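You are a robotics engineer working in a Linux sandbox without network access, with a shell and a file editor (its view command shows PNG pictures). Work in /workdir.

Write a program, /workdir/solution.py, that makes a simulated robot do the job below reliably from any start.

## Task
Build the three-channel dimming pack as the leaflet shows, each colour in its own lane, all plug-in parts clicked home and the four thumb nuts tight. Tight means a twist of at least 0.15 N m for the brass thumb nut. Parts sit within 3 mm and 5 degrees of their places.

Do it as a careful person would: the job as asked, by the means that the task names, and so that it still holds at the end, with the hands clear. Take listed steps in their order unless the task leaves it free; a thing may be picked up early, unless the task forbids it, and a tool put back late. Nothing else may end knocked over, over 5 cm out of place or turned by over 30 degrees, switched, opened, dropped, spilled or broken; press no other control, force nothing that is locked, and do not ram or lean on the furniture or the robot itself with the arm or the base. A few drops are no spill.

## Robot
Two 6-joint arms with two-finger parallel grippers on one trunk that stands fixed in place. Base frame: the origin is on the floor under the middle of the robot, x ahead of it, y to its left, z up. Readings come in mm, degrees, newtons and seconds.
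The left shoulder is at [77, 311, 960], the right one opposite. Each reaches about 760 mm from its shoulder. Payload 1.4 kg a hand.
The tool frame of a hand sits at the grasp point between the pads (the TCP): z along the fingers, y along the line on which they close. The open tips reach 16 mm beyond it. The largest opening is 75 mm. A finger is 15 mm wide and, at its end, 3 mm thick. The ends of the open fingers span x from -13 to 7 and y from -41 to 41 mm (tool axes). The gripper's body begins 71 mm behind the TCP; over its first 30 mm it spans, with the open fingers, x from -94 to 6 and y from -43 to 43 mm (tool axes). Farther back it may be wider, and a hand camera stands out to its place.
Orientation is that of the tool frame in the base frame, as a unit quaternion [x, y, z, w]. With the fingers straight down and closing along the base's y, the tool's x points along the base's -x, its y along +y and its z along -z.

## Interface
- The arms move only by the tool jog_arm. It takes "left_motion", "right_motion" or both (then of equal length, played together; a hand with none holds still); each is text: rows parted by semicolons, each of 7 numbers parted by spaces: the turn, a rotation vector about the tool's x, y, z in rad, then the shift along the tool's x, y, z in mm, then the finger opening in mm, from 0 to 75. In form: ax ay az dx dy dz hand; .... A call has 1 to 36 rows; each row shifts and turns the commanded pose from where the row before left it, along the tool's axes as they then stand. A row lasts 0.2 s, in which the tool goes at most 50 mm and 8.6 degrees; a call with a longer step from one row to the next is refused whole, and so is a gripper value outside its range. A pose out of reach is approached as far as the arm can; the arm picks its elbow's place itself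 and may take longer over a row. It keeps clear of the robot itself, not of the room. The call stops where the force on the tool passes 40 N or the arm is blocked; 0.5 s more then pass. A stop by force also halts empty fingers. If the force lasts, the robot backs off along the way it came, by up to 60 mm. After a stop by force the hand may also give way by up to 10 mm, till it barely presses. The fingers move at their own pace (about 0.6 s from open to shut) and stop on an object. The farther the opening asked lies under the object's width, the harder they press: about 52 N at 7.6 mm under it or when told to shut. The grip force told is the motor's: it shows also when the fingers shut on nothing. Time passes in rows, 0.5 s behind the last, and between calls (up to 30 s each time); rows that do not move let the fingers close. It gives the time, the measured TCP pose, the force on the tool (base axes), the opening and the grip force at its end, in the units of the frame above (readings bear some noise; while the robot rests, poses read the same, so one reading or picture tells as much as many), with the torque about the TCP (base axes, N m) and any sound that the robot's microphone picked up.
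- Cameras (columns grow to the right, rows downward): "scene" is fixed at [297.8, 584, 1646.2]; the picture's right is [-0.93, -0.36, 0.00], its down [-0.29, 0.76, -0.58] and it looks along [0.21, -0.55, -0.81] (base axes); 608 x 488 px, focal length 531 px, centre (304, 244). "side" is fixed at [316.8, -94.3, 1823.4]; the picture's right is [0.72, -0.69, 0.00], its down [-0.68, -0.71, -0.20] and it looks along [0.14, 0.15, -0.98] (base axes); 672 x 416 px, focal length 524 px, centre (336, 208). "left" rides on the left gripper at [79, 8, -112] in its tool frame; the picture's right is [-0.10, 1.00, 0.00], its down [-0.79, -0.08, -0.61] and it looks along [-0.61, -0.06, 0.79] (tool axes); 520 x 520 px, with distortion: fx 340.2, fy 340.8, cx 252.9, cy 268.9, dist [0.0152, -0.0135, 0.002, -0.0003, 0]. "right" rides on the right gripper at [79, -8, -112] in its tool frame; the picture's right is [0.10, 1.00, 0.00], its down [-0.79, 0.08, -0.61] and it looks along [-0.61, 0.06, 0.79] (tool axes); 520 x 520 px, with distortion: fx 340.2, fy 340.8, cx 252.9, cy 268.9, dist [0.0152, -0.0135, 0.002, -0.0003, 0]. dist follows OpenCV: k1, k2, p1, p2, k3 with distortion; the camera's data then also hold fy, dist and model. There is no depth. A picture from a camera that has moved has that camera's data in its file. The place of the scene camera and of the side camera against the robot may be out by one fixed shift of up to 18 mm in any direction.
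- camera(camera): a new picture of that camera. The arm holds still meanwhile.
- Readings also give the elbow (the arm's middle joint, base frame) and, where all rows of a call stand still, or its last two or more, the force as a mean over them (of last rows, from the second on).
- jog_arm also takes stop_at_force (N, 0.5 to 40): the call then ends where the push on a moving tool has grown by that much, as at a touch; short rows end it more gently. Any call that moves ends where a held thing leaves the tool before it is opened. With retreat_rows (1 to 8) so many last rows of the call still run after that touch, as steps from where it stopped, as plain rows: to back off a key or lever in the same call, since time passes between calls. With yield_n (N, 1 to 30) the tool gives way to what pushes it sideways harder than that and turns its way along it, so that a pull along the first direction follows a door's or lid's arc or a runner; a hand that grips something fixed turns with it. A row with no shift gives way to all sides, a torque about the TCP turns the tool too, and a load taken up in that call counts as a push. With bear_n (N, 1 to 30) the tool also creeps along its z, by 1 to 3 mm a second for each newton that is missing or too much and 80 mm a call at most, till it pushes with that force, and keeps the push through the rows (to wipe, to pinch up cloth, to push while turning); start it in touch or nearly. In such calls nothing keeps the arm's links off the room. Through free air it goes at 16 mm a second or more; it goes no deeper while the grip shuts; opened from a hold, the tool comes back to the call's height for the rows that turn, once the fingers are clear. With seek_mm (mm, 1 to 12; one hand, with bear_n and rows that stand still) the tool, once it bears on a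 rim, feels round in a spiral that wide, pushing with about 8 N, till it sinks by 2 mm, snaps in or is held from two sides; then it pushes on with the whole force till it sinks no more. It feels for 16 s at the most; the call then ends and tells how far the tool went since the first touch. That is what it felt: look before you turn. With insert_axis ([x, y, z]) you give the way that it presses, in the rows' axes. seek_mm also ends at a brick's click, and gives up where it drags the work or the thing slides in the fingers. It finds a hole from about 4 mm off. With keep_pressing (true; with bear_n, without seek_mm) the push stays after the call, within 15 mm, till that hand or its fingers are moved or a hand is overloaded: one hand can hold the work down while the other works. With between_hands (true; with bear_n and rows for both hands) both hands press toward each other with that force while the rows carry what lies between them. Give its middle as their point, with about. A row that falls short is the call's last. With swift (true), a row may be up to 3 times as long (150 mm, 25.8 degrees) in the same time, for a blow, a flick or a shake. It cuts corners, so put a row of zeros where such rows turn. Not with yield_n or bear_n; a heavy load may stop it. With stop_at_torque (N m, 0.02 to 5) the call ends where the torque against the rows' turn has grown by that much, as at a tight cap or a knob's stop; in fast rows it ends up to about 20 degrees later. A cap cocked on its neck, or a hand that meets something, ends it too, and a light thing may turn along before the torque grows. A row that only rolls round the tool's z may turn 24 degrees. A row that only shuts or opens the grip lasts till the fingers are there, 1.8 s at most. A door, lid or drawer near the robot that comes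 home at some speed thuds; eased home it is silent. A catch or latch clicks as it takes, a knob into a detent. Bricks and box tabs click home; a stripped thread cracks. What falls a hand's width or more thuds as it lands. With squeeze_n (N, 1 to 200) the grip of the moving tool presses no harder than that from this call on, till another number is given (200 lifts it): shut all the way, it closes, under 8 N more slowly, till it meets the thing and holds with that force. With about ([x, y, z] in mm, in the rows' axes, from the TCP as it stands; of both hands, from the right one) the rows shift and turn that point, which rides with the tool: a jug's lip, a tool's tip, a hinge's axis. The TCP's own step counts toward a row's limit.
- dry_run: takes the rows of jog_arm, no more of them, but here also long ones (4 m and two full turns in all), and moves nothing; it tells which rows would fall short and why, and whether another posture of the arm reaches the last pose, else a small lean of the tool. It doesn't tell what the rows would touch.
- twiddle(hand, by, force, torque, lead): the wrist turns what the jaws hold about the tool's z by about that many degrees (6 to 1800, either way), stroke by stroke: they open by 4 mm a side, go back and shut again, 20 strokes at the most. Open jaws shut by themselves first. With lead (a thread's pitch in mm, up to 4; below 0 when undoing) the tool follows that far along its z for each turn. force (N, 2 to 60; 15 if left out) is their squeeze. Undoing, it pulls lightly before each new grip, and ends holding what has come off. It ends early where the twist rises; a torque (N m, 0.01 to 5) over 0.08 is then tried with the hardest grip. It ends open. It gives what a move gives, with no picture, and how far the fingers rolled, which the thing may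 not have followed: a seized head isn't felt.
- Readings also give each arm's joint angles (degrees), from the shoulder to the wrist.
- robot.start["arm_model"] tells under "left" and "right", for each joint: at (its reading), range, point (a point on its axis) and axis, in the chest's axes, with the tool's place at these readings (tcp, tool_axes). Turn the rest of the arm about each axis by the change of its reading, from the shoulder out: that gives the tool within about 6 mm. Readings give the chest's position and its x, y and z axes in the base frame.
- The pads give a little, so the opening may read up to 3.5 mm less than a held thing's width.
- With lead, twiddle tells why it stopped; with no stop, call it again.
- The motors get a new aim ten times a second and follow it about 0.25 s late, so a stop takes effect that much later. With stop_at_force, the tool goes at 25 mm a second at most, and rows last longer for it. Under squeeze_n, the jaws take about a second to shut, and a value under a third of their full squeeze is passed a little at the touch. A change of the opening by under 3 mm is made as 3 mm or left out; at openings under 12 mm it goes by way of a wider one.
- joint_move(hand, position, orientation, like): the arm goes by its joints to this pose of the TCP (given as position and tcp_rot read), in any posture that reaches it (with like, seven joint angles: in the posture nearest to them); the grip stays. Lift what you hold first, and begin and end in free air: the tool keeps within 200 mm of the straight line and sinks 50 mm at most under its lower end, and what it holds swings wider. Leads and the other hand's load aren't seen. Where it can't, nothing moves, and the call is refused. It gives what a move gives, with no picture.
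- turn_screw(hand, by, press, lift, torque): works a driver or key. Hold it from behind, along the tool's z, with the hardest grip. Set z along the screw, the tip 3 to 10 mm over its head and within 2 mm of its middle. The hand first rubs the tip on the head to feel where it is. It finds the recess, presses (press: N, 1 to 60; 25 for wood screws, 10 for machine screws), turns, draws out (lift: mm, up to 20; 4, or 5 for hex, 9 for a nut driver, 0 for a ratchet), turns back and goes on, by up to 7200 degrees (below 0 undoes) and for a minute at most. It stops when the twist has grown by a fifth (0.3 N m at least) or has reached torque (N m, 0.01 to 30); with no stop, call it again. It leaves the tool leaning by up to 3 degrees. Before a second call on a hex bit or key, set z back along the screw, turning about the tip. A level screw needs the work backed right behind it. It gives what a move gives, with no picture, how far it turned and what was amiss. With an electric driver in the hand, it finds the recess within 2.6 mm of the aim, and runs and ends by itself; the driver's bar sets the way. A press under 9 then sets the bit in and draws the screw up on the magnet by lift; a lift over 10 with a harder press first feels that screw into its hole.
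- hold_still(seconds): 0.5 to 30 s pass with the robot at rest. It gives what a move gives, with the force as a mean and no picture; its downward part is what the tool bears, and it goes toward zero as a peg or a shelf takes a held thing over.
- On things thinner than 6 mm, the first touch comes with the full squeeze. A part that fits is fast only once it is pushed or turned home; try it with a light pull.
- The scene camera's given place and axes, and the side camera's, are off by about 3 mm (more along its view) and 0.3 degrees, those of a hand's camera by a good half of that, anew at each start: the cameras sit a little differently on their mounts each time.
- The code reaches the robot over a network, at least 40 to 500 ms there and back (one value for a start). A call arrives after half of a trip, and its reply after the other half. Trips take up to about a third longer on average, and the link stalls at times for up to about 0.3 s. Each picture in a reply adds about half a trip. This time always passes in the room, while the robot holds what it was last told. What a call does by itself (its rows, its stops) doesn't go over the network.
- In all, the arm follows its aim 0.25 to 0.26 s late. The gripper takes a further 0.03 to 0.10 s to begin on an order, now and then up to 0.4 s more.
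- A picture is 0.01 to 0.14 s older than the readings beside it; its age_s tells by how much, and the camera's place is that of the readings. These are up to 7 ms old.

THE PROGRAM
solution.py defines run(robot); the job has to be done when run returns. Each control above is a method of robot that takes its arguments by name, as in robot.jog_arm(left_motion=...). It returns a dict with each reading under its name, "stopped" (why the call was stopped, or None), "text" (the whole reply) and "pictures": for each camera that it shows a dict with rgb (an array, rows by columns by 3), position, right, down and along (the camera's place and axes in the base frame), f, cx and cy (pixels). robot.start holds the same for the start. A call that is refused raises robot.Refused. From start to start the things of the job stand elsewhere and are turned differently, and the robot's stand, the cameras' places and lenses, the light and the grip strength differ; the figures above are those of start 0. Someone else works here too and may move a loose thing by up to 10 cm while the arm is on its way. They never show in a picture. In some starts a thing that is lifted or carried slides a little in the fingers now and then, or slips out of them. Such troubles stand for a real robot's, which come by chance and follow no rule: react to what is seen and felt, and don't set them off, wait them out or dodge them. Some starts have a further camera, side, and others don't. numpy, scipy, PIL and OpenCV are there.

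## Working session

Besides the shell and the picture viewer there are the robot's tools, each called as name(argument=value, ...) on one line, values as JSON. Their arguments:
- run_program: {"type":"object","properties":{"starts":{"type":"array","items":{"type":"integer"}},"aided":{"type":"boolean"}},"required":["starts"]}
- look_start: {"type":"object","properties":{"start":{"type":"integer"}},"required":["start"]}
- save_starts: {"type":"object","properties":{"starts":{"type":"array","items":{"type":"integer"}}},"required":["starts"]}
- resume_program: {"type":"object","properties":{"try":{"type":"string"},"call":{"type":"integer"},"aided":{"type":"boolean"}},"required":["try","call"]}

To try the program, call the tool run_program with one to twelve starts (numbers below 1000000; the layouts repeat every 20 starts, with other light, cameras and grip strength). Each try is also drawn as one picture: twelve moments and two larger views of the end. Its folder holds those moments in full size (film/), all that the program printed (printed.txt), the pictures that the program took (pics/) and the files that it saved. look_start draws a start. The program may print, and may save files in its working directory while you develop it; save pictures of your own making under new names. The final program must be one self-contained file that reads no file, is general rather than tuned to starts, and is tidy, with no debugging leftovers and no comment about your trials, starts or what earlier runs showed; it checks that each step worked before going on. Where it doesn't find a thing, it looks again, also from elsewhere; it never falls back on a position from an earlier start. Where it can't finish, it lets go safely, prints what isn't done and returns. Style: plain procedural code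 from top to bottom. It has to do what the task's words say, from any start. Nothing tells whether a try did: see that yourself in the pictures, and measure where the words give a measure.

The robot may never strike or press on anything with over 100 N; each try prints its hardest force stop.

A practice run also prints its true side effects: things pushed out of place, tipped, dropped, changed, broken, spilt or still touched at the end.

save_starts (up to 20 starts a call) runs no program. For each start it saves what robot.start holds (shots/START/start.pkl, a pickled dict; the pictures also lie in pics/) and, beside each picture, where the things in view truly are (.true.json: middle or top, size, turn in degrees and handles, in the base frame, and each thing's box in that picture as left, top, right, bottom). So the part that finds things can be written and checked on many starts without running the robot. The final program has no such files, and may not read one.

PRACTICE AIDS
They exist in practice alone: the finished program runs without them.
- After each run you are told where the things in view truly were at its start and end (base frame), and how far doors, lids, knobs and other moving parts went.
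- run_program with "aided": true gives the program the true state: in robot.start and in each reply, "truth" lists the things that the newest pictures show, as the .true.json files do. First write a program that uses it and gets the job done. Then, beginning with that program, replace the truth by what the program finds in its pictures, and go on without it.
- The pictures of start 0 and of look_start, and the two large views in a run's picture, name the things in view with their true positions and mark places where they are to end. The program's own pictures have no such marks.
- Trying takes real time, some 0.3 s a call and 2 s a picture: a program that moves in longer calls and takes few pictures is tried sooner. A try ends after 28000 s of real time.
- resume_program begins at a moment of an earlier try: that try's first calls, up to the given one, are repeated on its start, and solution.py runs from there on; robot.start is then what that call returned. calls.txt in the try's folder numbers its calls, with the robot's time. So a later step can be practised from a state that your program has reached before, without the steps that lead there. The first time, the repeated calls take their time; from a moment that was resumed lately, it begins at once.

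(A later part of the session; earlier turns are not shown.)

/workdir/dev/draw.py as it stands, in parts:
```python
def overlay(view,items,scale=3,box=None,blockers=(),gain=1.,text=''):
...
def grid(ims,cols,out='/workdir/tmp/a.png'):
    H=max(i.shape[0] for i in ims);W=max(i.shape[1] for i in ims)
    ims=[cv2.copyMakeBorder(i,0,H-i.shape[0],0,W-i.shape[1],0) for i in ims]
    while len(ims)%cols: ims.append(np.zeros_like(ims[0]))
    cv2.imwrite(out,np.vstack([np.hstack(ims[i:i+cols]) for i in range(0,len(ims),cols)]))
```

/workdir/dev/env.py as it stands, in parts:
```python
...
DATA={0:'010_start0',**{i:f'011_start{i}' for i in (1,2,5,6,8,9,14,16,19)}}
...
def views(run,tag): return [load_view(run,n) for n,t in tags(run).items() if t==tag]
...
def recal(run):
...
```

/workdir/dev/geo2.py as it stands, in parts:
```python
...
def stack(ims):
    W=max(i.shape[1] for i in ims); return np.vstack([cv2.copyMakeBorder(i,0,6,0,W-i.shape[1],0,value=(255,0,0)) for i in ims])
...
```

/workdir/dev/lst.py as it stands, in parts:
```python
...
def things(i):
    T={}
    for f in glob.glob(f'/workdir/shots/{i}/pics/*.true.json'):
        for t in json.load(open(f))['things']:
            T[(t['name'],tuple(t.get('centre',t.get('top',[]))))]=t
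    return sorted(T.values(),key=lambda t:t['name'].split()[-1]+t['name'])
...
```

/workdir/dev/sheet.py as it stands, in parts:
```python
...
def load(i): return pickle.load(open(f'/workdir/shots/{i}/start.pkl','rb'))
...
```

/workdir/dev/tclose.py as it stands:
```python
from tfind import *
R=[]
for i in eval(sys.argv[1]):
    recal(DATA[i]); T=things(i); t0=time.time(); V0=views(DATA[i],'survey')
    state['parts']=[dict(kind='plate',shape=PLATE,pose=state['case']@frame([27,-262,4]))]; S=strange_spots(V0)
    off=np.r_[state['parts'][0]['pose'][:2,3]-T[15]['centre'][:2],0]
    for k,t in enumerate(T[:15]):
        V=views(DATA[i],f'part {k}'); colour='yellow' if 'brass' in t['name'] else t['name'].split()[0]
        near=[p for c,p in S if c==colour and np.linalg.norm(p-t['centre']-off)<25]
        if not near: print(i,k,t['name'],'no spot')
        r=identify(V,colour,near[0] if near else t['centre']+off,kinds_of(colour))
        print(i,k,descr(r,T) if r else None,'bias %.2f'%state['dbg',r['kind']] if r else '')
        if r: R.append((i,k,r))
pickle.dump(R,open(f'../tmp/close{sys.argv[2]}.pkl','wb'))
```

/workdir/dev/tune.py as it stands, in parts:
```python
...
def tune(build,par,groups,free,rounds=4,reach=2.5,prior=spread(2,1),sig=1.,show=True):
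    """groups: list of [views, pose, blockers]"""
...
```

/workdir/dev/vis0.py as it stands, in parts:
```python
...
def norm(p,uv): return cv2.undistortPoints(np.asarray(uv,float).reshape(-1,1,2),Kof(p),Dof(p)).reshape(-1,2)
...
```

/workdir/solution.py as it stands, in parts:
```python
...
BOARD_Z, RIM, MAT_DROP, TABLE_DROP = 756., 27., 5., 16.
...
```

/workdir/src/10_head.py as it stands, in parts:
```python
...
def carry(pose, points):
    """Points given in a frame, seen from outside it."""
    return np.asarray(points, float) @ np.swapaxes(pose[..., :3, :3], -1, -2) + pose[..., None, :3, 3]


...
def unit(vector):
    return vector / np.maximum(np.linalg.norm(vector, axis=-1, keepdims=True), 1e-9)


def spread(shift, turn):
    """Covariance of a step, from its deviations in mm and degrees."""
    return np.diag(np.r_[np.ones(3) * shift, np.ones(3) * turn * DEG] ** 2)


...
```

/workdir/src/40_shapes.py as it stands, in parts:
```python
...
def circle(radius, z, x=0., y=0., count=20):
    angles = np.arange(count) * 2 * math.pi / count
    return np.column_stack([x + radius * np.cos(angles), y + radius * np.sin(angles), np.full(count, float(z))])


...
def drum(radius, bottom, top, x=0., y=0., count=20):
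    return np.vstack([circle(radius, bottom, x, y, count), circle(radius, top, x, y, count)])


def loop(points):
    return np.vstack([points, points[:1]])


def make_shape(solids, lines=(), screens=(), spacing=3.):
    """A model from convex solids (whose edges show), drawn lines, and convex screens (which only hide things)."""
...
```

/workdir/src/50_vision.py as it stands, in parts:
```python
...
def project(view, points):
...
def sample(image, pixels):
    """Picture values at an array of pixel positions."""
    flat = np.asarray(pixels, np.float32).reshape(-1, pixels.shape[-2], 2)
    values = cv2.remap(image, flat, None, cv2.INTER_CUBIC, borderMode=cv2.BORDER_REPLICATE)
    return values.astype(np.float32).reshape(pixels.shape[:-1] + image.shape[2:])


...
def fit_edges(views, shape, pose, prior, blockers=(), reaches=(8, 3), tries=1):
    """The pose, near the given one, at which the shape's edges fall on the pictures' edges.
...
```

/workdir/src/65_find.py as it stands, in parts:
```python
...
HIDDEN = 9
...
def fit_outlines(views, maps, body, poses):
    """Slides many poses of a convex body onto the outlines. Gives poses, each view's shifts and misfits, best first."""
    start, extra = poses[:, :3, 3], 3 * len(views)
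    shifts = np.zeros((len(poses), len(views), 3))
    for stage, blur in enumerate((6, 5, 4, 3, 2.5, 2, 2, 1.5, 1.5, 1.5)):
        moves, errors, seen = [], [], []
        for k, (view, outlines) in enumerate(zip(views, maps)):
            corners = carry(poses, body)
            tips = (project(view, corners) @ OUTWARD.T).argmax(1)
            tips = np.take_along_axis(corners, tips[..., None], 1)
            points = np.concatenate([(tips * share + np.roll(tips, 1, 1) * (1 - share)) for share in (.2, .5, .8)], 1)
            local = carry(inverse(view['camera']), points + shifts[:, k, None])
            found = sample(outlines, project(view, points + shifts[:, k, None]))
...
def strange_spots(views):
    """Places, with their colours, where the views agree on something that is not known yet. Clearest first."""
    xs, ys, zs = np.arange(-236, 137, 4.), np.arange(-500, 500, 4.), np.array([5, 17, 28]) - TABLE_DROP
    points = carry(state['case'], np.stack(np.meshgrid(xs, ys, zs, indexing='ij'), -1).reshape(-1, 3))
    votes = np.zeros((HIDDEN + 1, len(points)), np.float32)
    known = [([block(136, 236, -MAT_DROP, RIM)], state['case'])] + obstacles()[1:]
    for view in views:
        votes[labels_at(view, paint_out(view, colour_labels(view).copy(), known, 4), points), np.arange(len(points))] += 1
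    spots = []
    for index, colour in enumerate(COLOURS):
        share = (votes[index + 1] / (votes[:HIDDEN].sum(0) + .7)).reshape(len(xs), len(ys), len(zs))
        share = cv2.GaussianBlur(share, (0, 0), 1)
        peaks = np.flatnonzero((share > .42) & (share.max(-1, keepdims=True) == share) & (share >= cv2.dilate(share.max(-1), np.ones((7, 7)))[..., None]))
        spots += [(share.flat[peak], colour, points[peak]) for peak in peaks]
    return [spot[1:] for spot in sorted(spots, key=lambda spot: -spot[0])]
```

View /workdir/tmp/a.png

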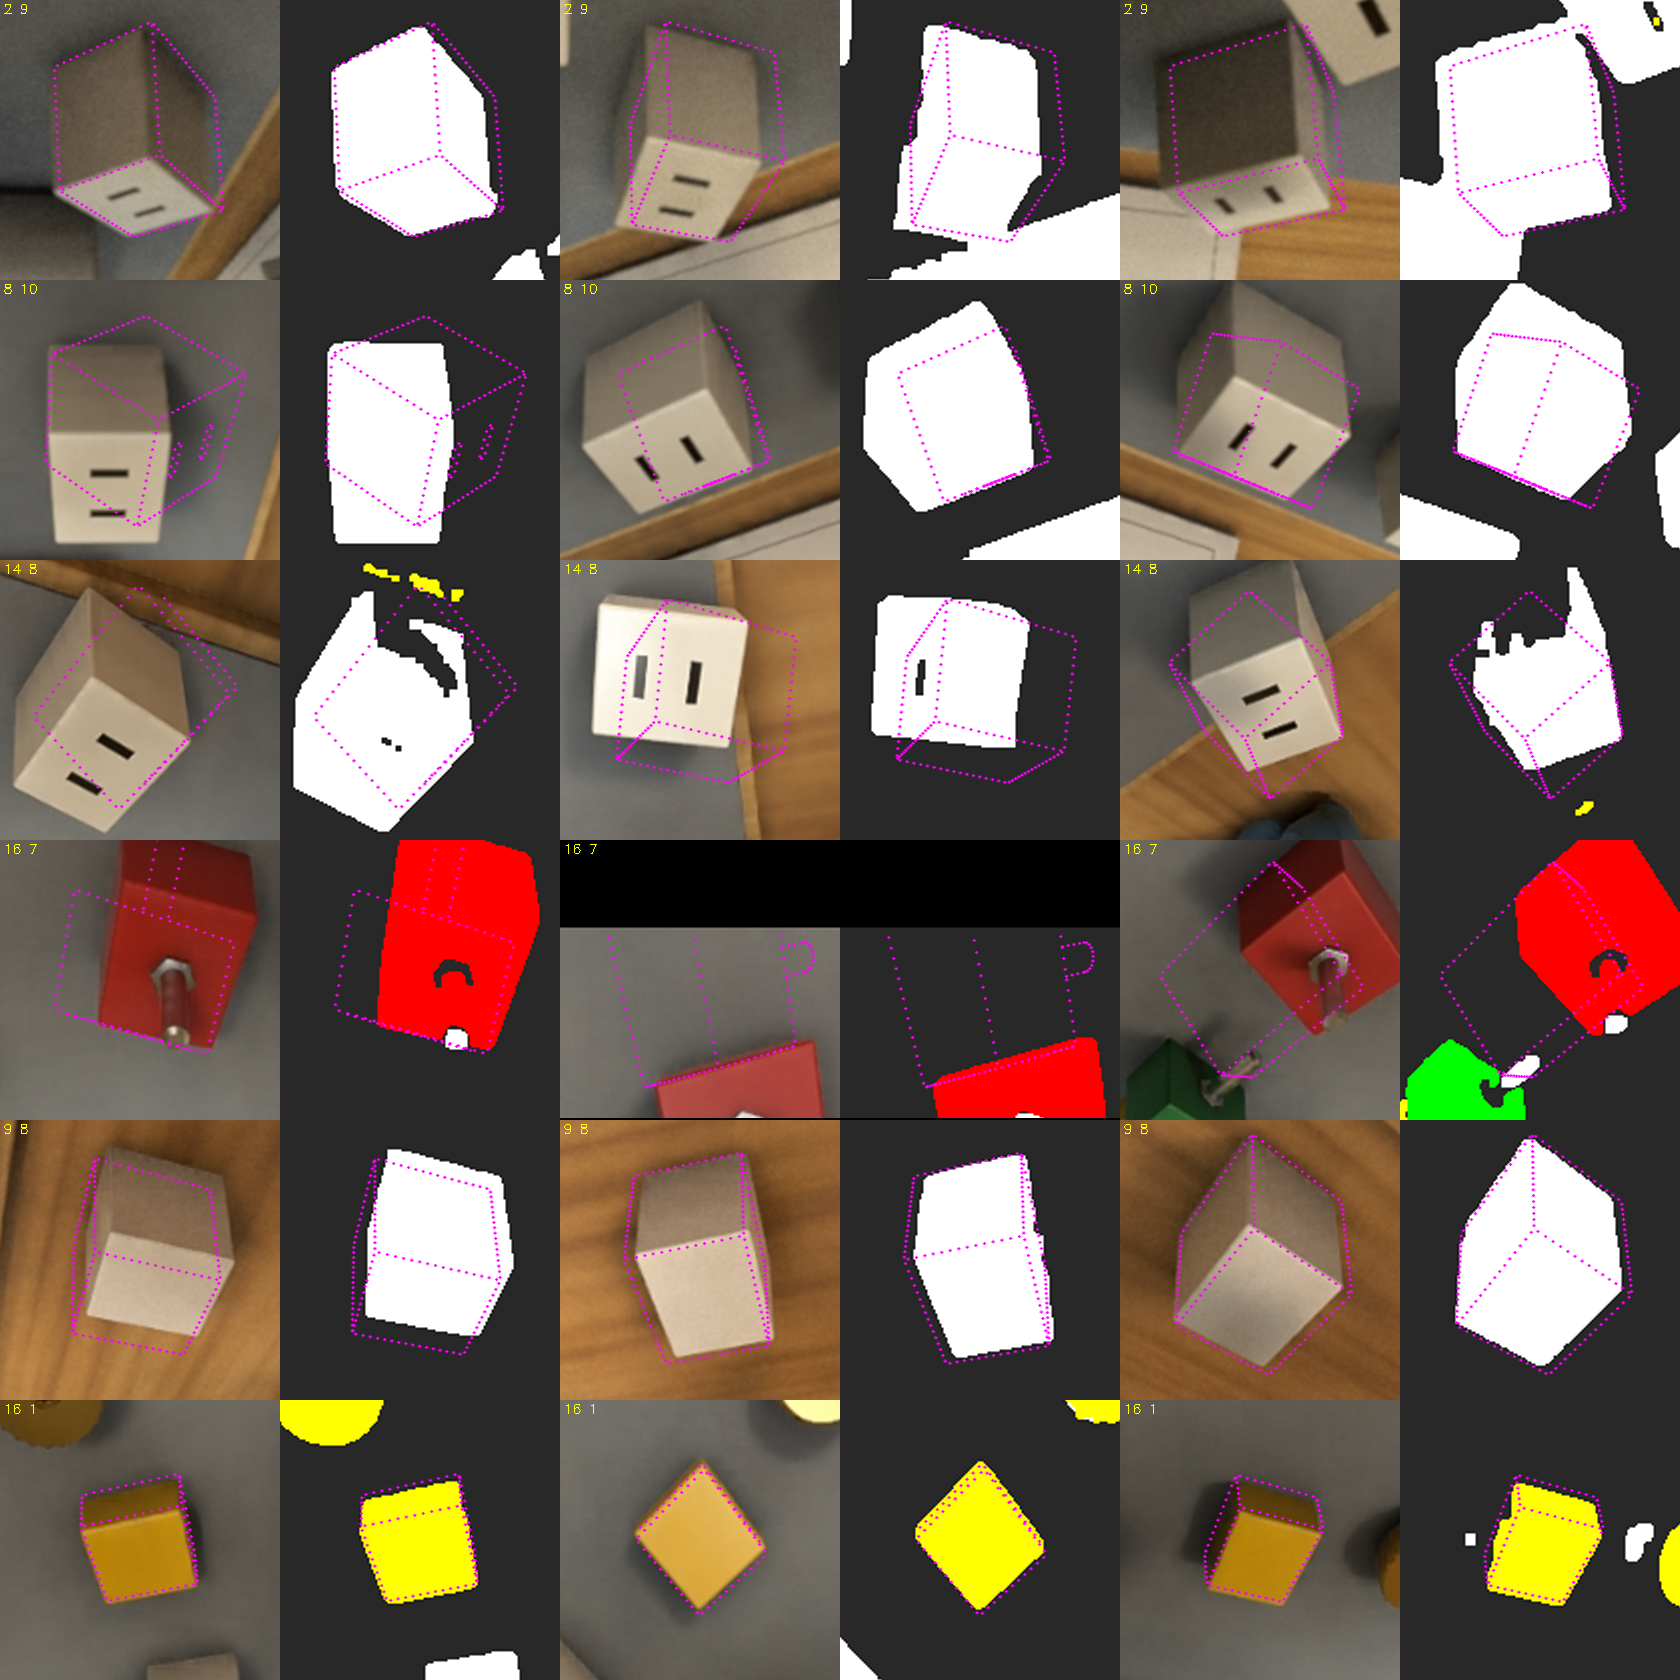

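```bash
cd /workdir; python3 - <<'E'
def sub(f,a,b):
    s=open(f).read(); assert a in s,(f,a); open(f,'w').write(s.replace(a,b))
f='src/65_find.py'
sub(f,"enumerate((6, 5, 4, 3, 2.5, 2, 2, 1.5, 1.5, 1.5))","enumerate((16, 12, 9, 7, 5, 4, 3, 3, 2.5, 2, 2, 1.5, 1.5, 1.5))")
sub(f,"np.array([5, 17, 28]) - TABLE_DROP","np.array([5, 16, 25, 34]) - TABLE_DROP")
s=open(f).read(); a=s.index("    spots = []\n"); s=s[:a]+'''    spots = []
    for index, colour in enumerate(COLOURS):
        share = votes[index + 1] / (votes[:HIDDEN].sum(0) + .7)
        share = cv2.GaussianBlur(share.reshape(len(xs), len(ys), len(zs)), (0, 0), .8).ravel()
        places, share = points[share > .42], share[share > .42]
        while len(places):
            middle = places[share.argmax()]
            for _ in range(4):
                near = np.linalg.norm(places - middle, axis=1) < (13 if colour == 'yellow' else 20)
                middle = np.average(places[near], 0, (share[near] - .4) ** 2)
            spots.append((share.max() + near.sum() / 500, colour, middle))
            rest = (np.linalg.norm((places - middle)[:, :2], axis=1) > (17 if colour == 'yellow' else 25)) & (share < share.max())
            places, share = places[rest], share[rest]
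    return [spot[1:] for spot in sorted(spots, key=lambda spot: -spot[0])]


'''
open(f,'w').write(s)
E
cd dev; cat > close.sh <<'E'
(python3 tclose.py "[0,1,2,5,6]" a > ../tmp/o1 2>&1 &  python3 tclose.py "[8,9,14,16,19]" b > ../tmp/o2 2>&1; wait); cat ../tmp/o1 ../tmp/o2 | awk '/BAD/||/\?\?/||/no spot/||/rror/||($6<0.4)||($8<0.08)' | grep -v None | cut -c1-130; cat ../tmp/o1 ../tmp/o2 | awk '/bias/{k=$4; n[k]++; b[k]+=$NF; m[k]+=$10; e[k]+=$12} END{for(k in n) print k,n[k],b[k]/n[k],m[k]/n[k],e[k]/n[k]}'
E
time bash close.sh
```

```text
0 0 yellow fuse   sc 0.69 lead 0.02 mis 0.19 m 0.79 mk 0.18 rest 1 tilt 91 | 90 [ 1. -4. -1.]  bias 0.21
1 1 yellow fuse   sc 0.59 lead 0.01 mis 0.18 m 0.70 mk 0.09 rest 1 tilt 91 | 90 [14. -7. -0.]  bias 0.06
1 8 white  outlet sc 0.44 lead 0.03 mis 0.39 m 0.72 mk 0.33 rest 1 tilt 0 | 0 [14. -3.  0.]  bias 0.03
1 9 white  outlet sc 0.16 lead 0.05 mis 0.47 m 0.52 mk 0.33 rest 1 tilt 1 | ?? [530. 248. 768.] bias 0.03
5 13 yellow nut    sc -0.46 lead 0.10 mis 0.65 m 0.29 mk -0.32 rest 0 tilt 4 | 0 [-1. -6. -6.]  bias 0.06
6 1 yellow fuse   sc 0.61 lead 0.04 mis 0.15 m 0.79 mk -0.66 rest 1 tilt 90 | 90 [10. -1. -4.]  bias 0.27
9 0 yellow fuse   sc 0.58 lead 0.07 mis 0.27 m 0.73 mk 0.45 rest 1 tilt 90 | 90 [-6.  4. -0.]  bias -0.32
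9 8 white outlet module no spot
9 12 yellow nut    sc 0.06 lead 0.20 mis 0.42 m 0.45 mk 0.22 rest 0 tilt 50 | 49 [-2. -1. -3.]  bias 0.00
16 0 yellow fuse   sc 0.37 lead 0.06 mis 0.33 m 0.62 mk 0.53 rest 0 tilt 84 | 90 [-5.  5.  3.]  bias -0.36
16 1 yellow fuse   sc 0.68 lead 0.05 mis 0.11 m 0.83 mk -0.60 rest 1 tilt 89 | 90 [-4.  1. -1.]  bias 0.10
16 5 blue   dimmer sc -0.19 lead 0.01 mis 0.54 m 0.45 mk -0.62 rest 0 tilt 99 | ?? [434. 417. 758.] bias 0.14
16 7 red    dimmer sc -0.22 lead 0.20 mis 0.55 m 0.34 mk -0.45 rest 1 tilt 1 | 0 [-3.  3.  1.]  bias -0.10
16 8 white outlet module no spot
19 1 yellow fuse   sc 0.09 lead 0.01 mis 0.39 m 0.55 mk -0.89 rest 1 tilt 90 | 90 [ 1. -6.  0.]  bias 0.05
19 11 yellow nut    sc 0.02 lead 0.08 mis 0.41 m 0.42 mk 0.09 rest 0 tilt 24 | 29 [ 0.  0. -2.]  bias -0.05
19 14 yellow nut    sc 0.28 lead 0.20 mis 0.35 m 0.52 mk 0.32 rest 1 tilt 0 | 0 [ 2. -4. -1.]  bias 0.09
nut 36 0.131667 0.2275 0.654167
dimmer 30 0.00366667 0.189 0.718
lens 20 -0.1795 0.1175 0.935
outlet 29 -0.00655172 0.218966 0.86
fuse 30 0.0716667 0.188333 0.79
real	0m26.682s
user	0m50.415s
sys	0m0.814s
```

```bash
cd /workdir/dev; cat > t21.py <<'E'
from tune import *
R=[x for s in 'ab' for x in pickle.load(open(f'../tmp/close{s}.pkl','rb'))]
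for i in range(20):
    T=things(i); c=np.array(T[15]['centre'])-[27,-262,0]; P=np.array([t['centre'] for t in T])-c; print(i,P[:,0].min(),P[:,0].max(),P[:,1].min(),P[:,1].max(),[(T[k]['name'][-9:],P[k,:2].tolist()) for k in range(16) if P[k,0]>100 or P[k,0]<-215],end=' | ')
print()
def nut(R,r,c,H,hr): return make_shape([drum(R,-H,H,count=32),drum(r,-c,-H,count=24)],[loop(circle(hr,z,count=12)) for z in (-c,H)],spacing=2.)
G=[]; ims=[]; F=[]
for i,k,r in R:
    if r['score']<.4 or r['kind'] not in('nut','fuse'): continue
    recal(DATA[i]); V=views(DATA[i],f'part {k}')
    for v in V:
        f=fit_edges([v],r['shape'],r['pose'],spread(1.5,.5),(),(6,3),20)
        if r['kind']=='nut' and f['match']>.5: G.append([[v],f['pose']])
        if r['kind']=='fuse' and f['match']>.6 and unit(v['camera'][:3,3]-f['pose'][:3,3])@f['pose'][:3,2]>.45:
            g=np.stack(np.meshgrid(np.arange(-8,8,.1),np.arange(-14,14,.1),[11.],indexing='ij'),-1)[:,:,0]
            F.append(np.clip(sample(v['image'],project(v,carry(f['pose'],g.reshape(-1,3))).reshape(160,280,2))*1.5,0,255).astype(np.uint8)[:,:,::-1])
p=tune(nut,dict(R=11.9,r=7,c=8.5,H=4.5,hr=3.5),G,['R','r','c','H','hr'],4,prior=spread(1,.5)); S=nut(**p)
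ims=[overlay(g[0][0],[(S,g[1])],4,35) for g in G[::len(G)//12][:12]]
grid(F[:12],6,'../tmp/b.png'); grid(ims,6,'../tmp/c.png'); cv2.imwrite('../tmp/a.png',np.vstack([cv2.imread('../tmp/b.png'),cv2.imread('../tmp/c.png')]))
E
rm -f ../tmp/a.png; python3 t21.py
```

```text
0 -217.0 60.0 -355.0 385.0 [('thumb nut', [-217.0, 193.0])] | 1 -235.0 61.0 -373.0 388.0 [('er module', [-230.0, 317.0]), ('thumb nut', [-218.0, 164.0]), ('thumb nut', [-235.0, 225.0])] | 2 -215.0 69.0 -322.0 386.0 [] | 3 -242.0 44.0 -353.0 377.0 [('er module', [-242.0, 377.0]), ('thumb nut', [-219.0, 94.0])] | 4 -215.0 38.0 -262.0 362.0 [] | 5 -200.0 60.0 -304.0 399.0 [] | 6 -218.0 98.0 -368.0 393.0 [('thumb nut', [-218.0, 252.0])] | 7 -218.0 99.0 -320.0 361.0 [('thumb nut', [-216.0, 106.0]), ('thumb nut', [-218.0, 284.0])] | 8 -219.0 60.0 -318.0 395.0 [('thumb nut', [-219.0, 119.0])] | 9 -224.0 155.0 -379.0 389.0 [('er module', [-224.0, 379.0]), ('et module', [155.0, 317.0])] | 10 -213.0 117.0 -376.0 405.0 [('llow fuse', [117.0, 384.0])] | 11 -201.0 60.0 -280.0 406.0 [] | 12 -214.0 60.0 -270.0 366.0 [] | 13 -200.0 60.0 -273.0 368.0 [] | 14 -196.0 63.0 -372.0 387.0 [] | 15 -192.0 60.0 -332.0 369.0 [] | 16 -220.0 157.0 -333.0 390.0 [('llow fuse', [-220.0, 313.0]), ('et module', [157.0, 342.0])] | 17 -202.0 60.0 -379.0 334.0 [] | 18 -170.0 83.0 -367.0 368.0 [] | 19 -215.0 60.0 -365.0 389.0 [] | 
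match 0.801 R=11.85 r=7.20 c=8.37 H=4.56 hr=3.93
   last step [-0.    0.03 -0.02  0.    0.01]
```

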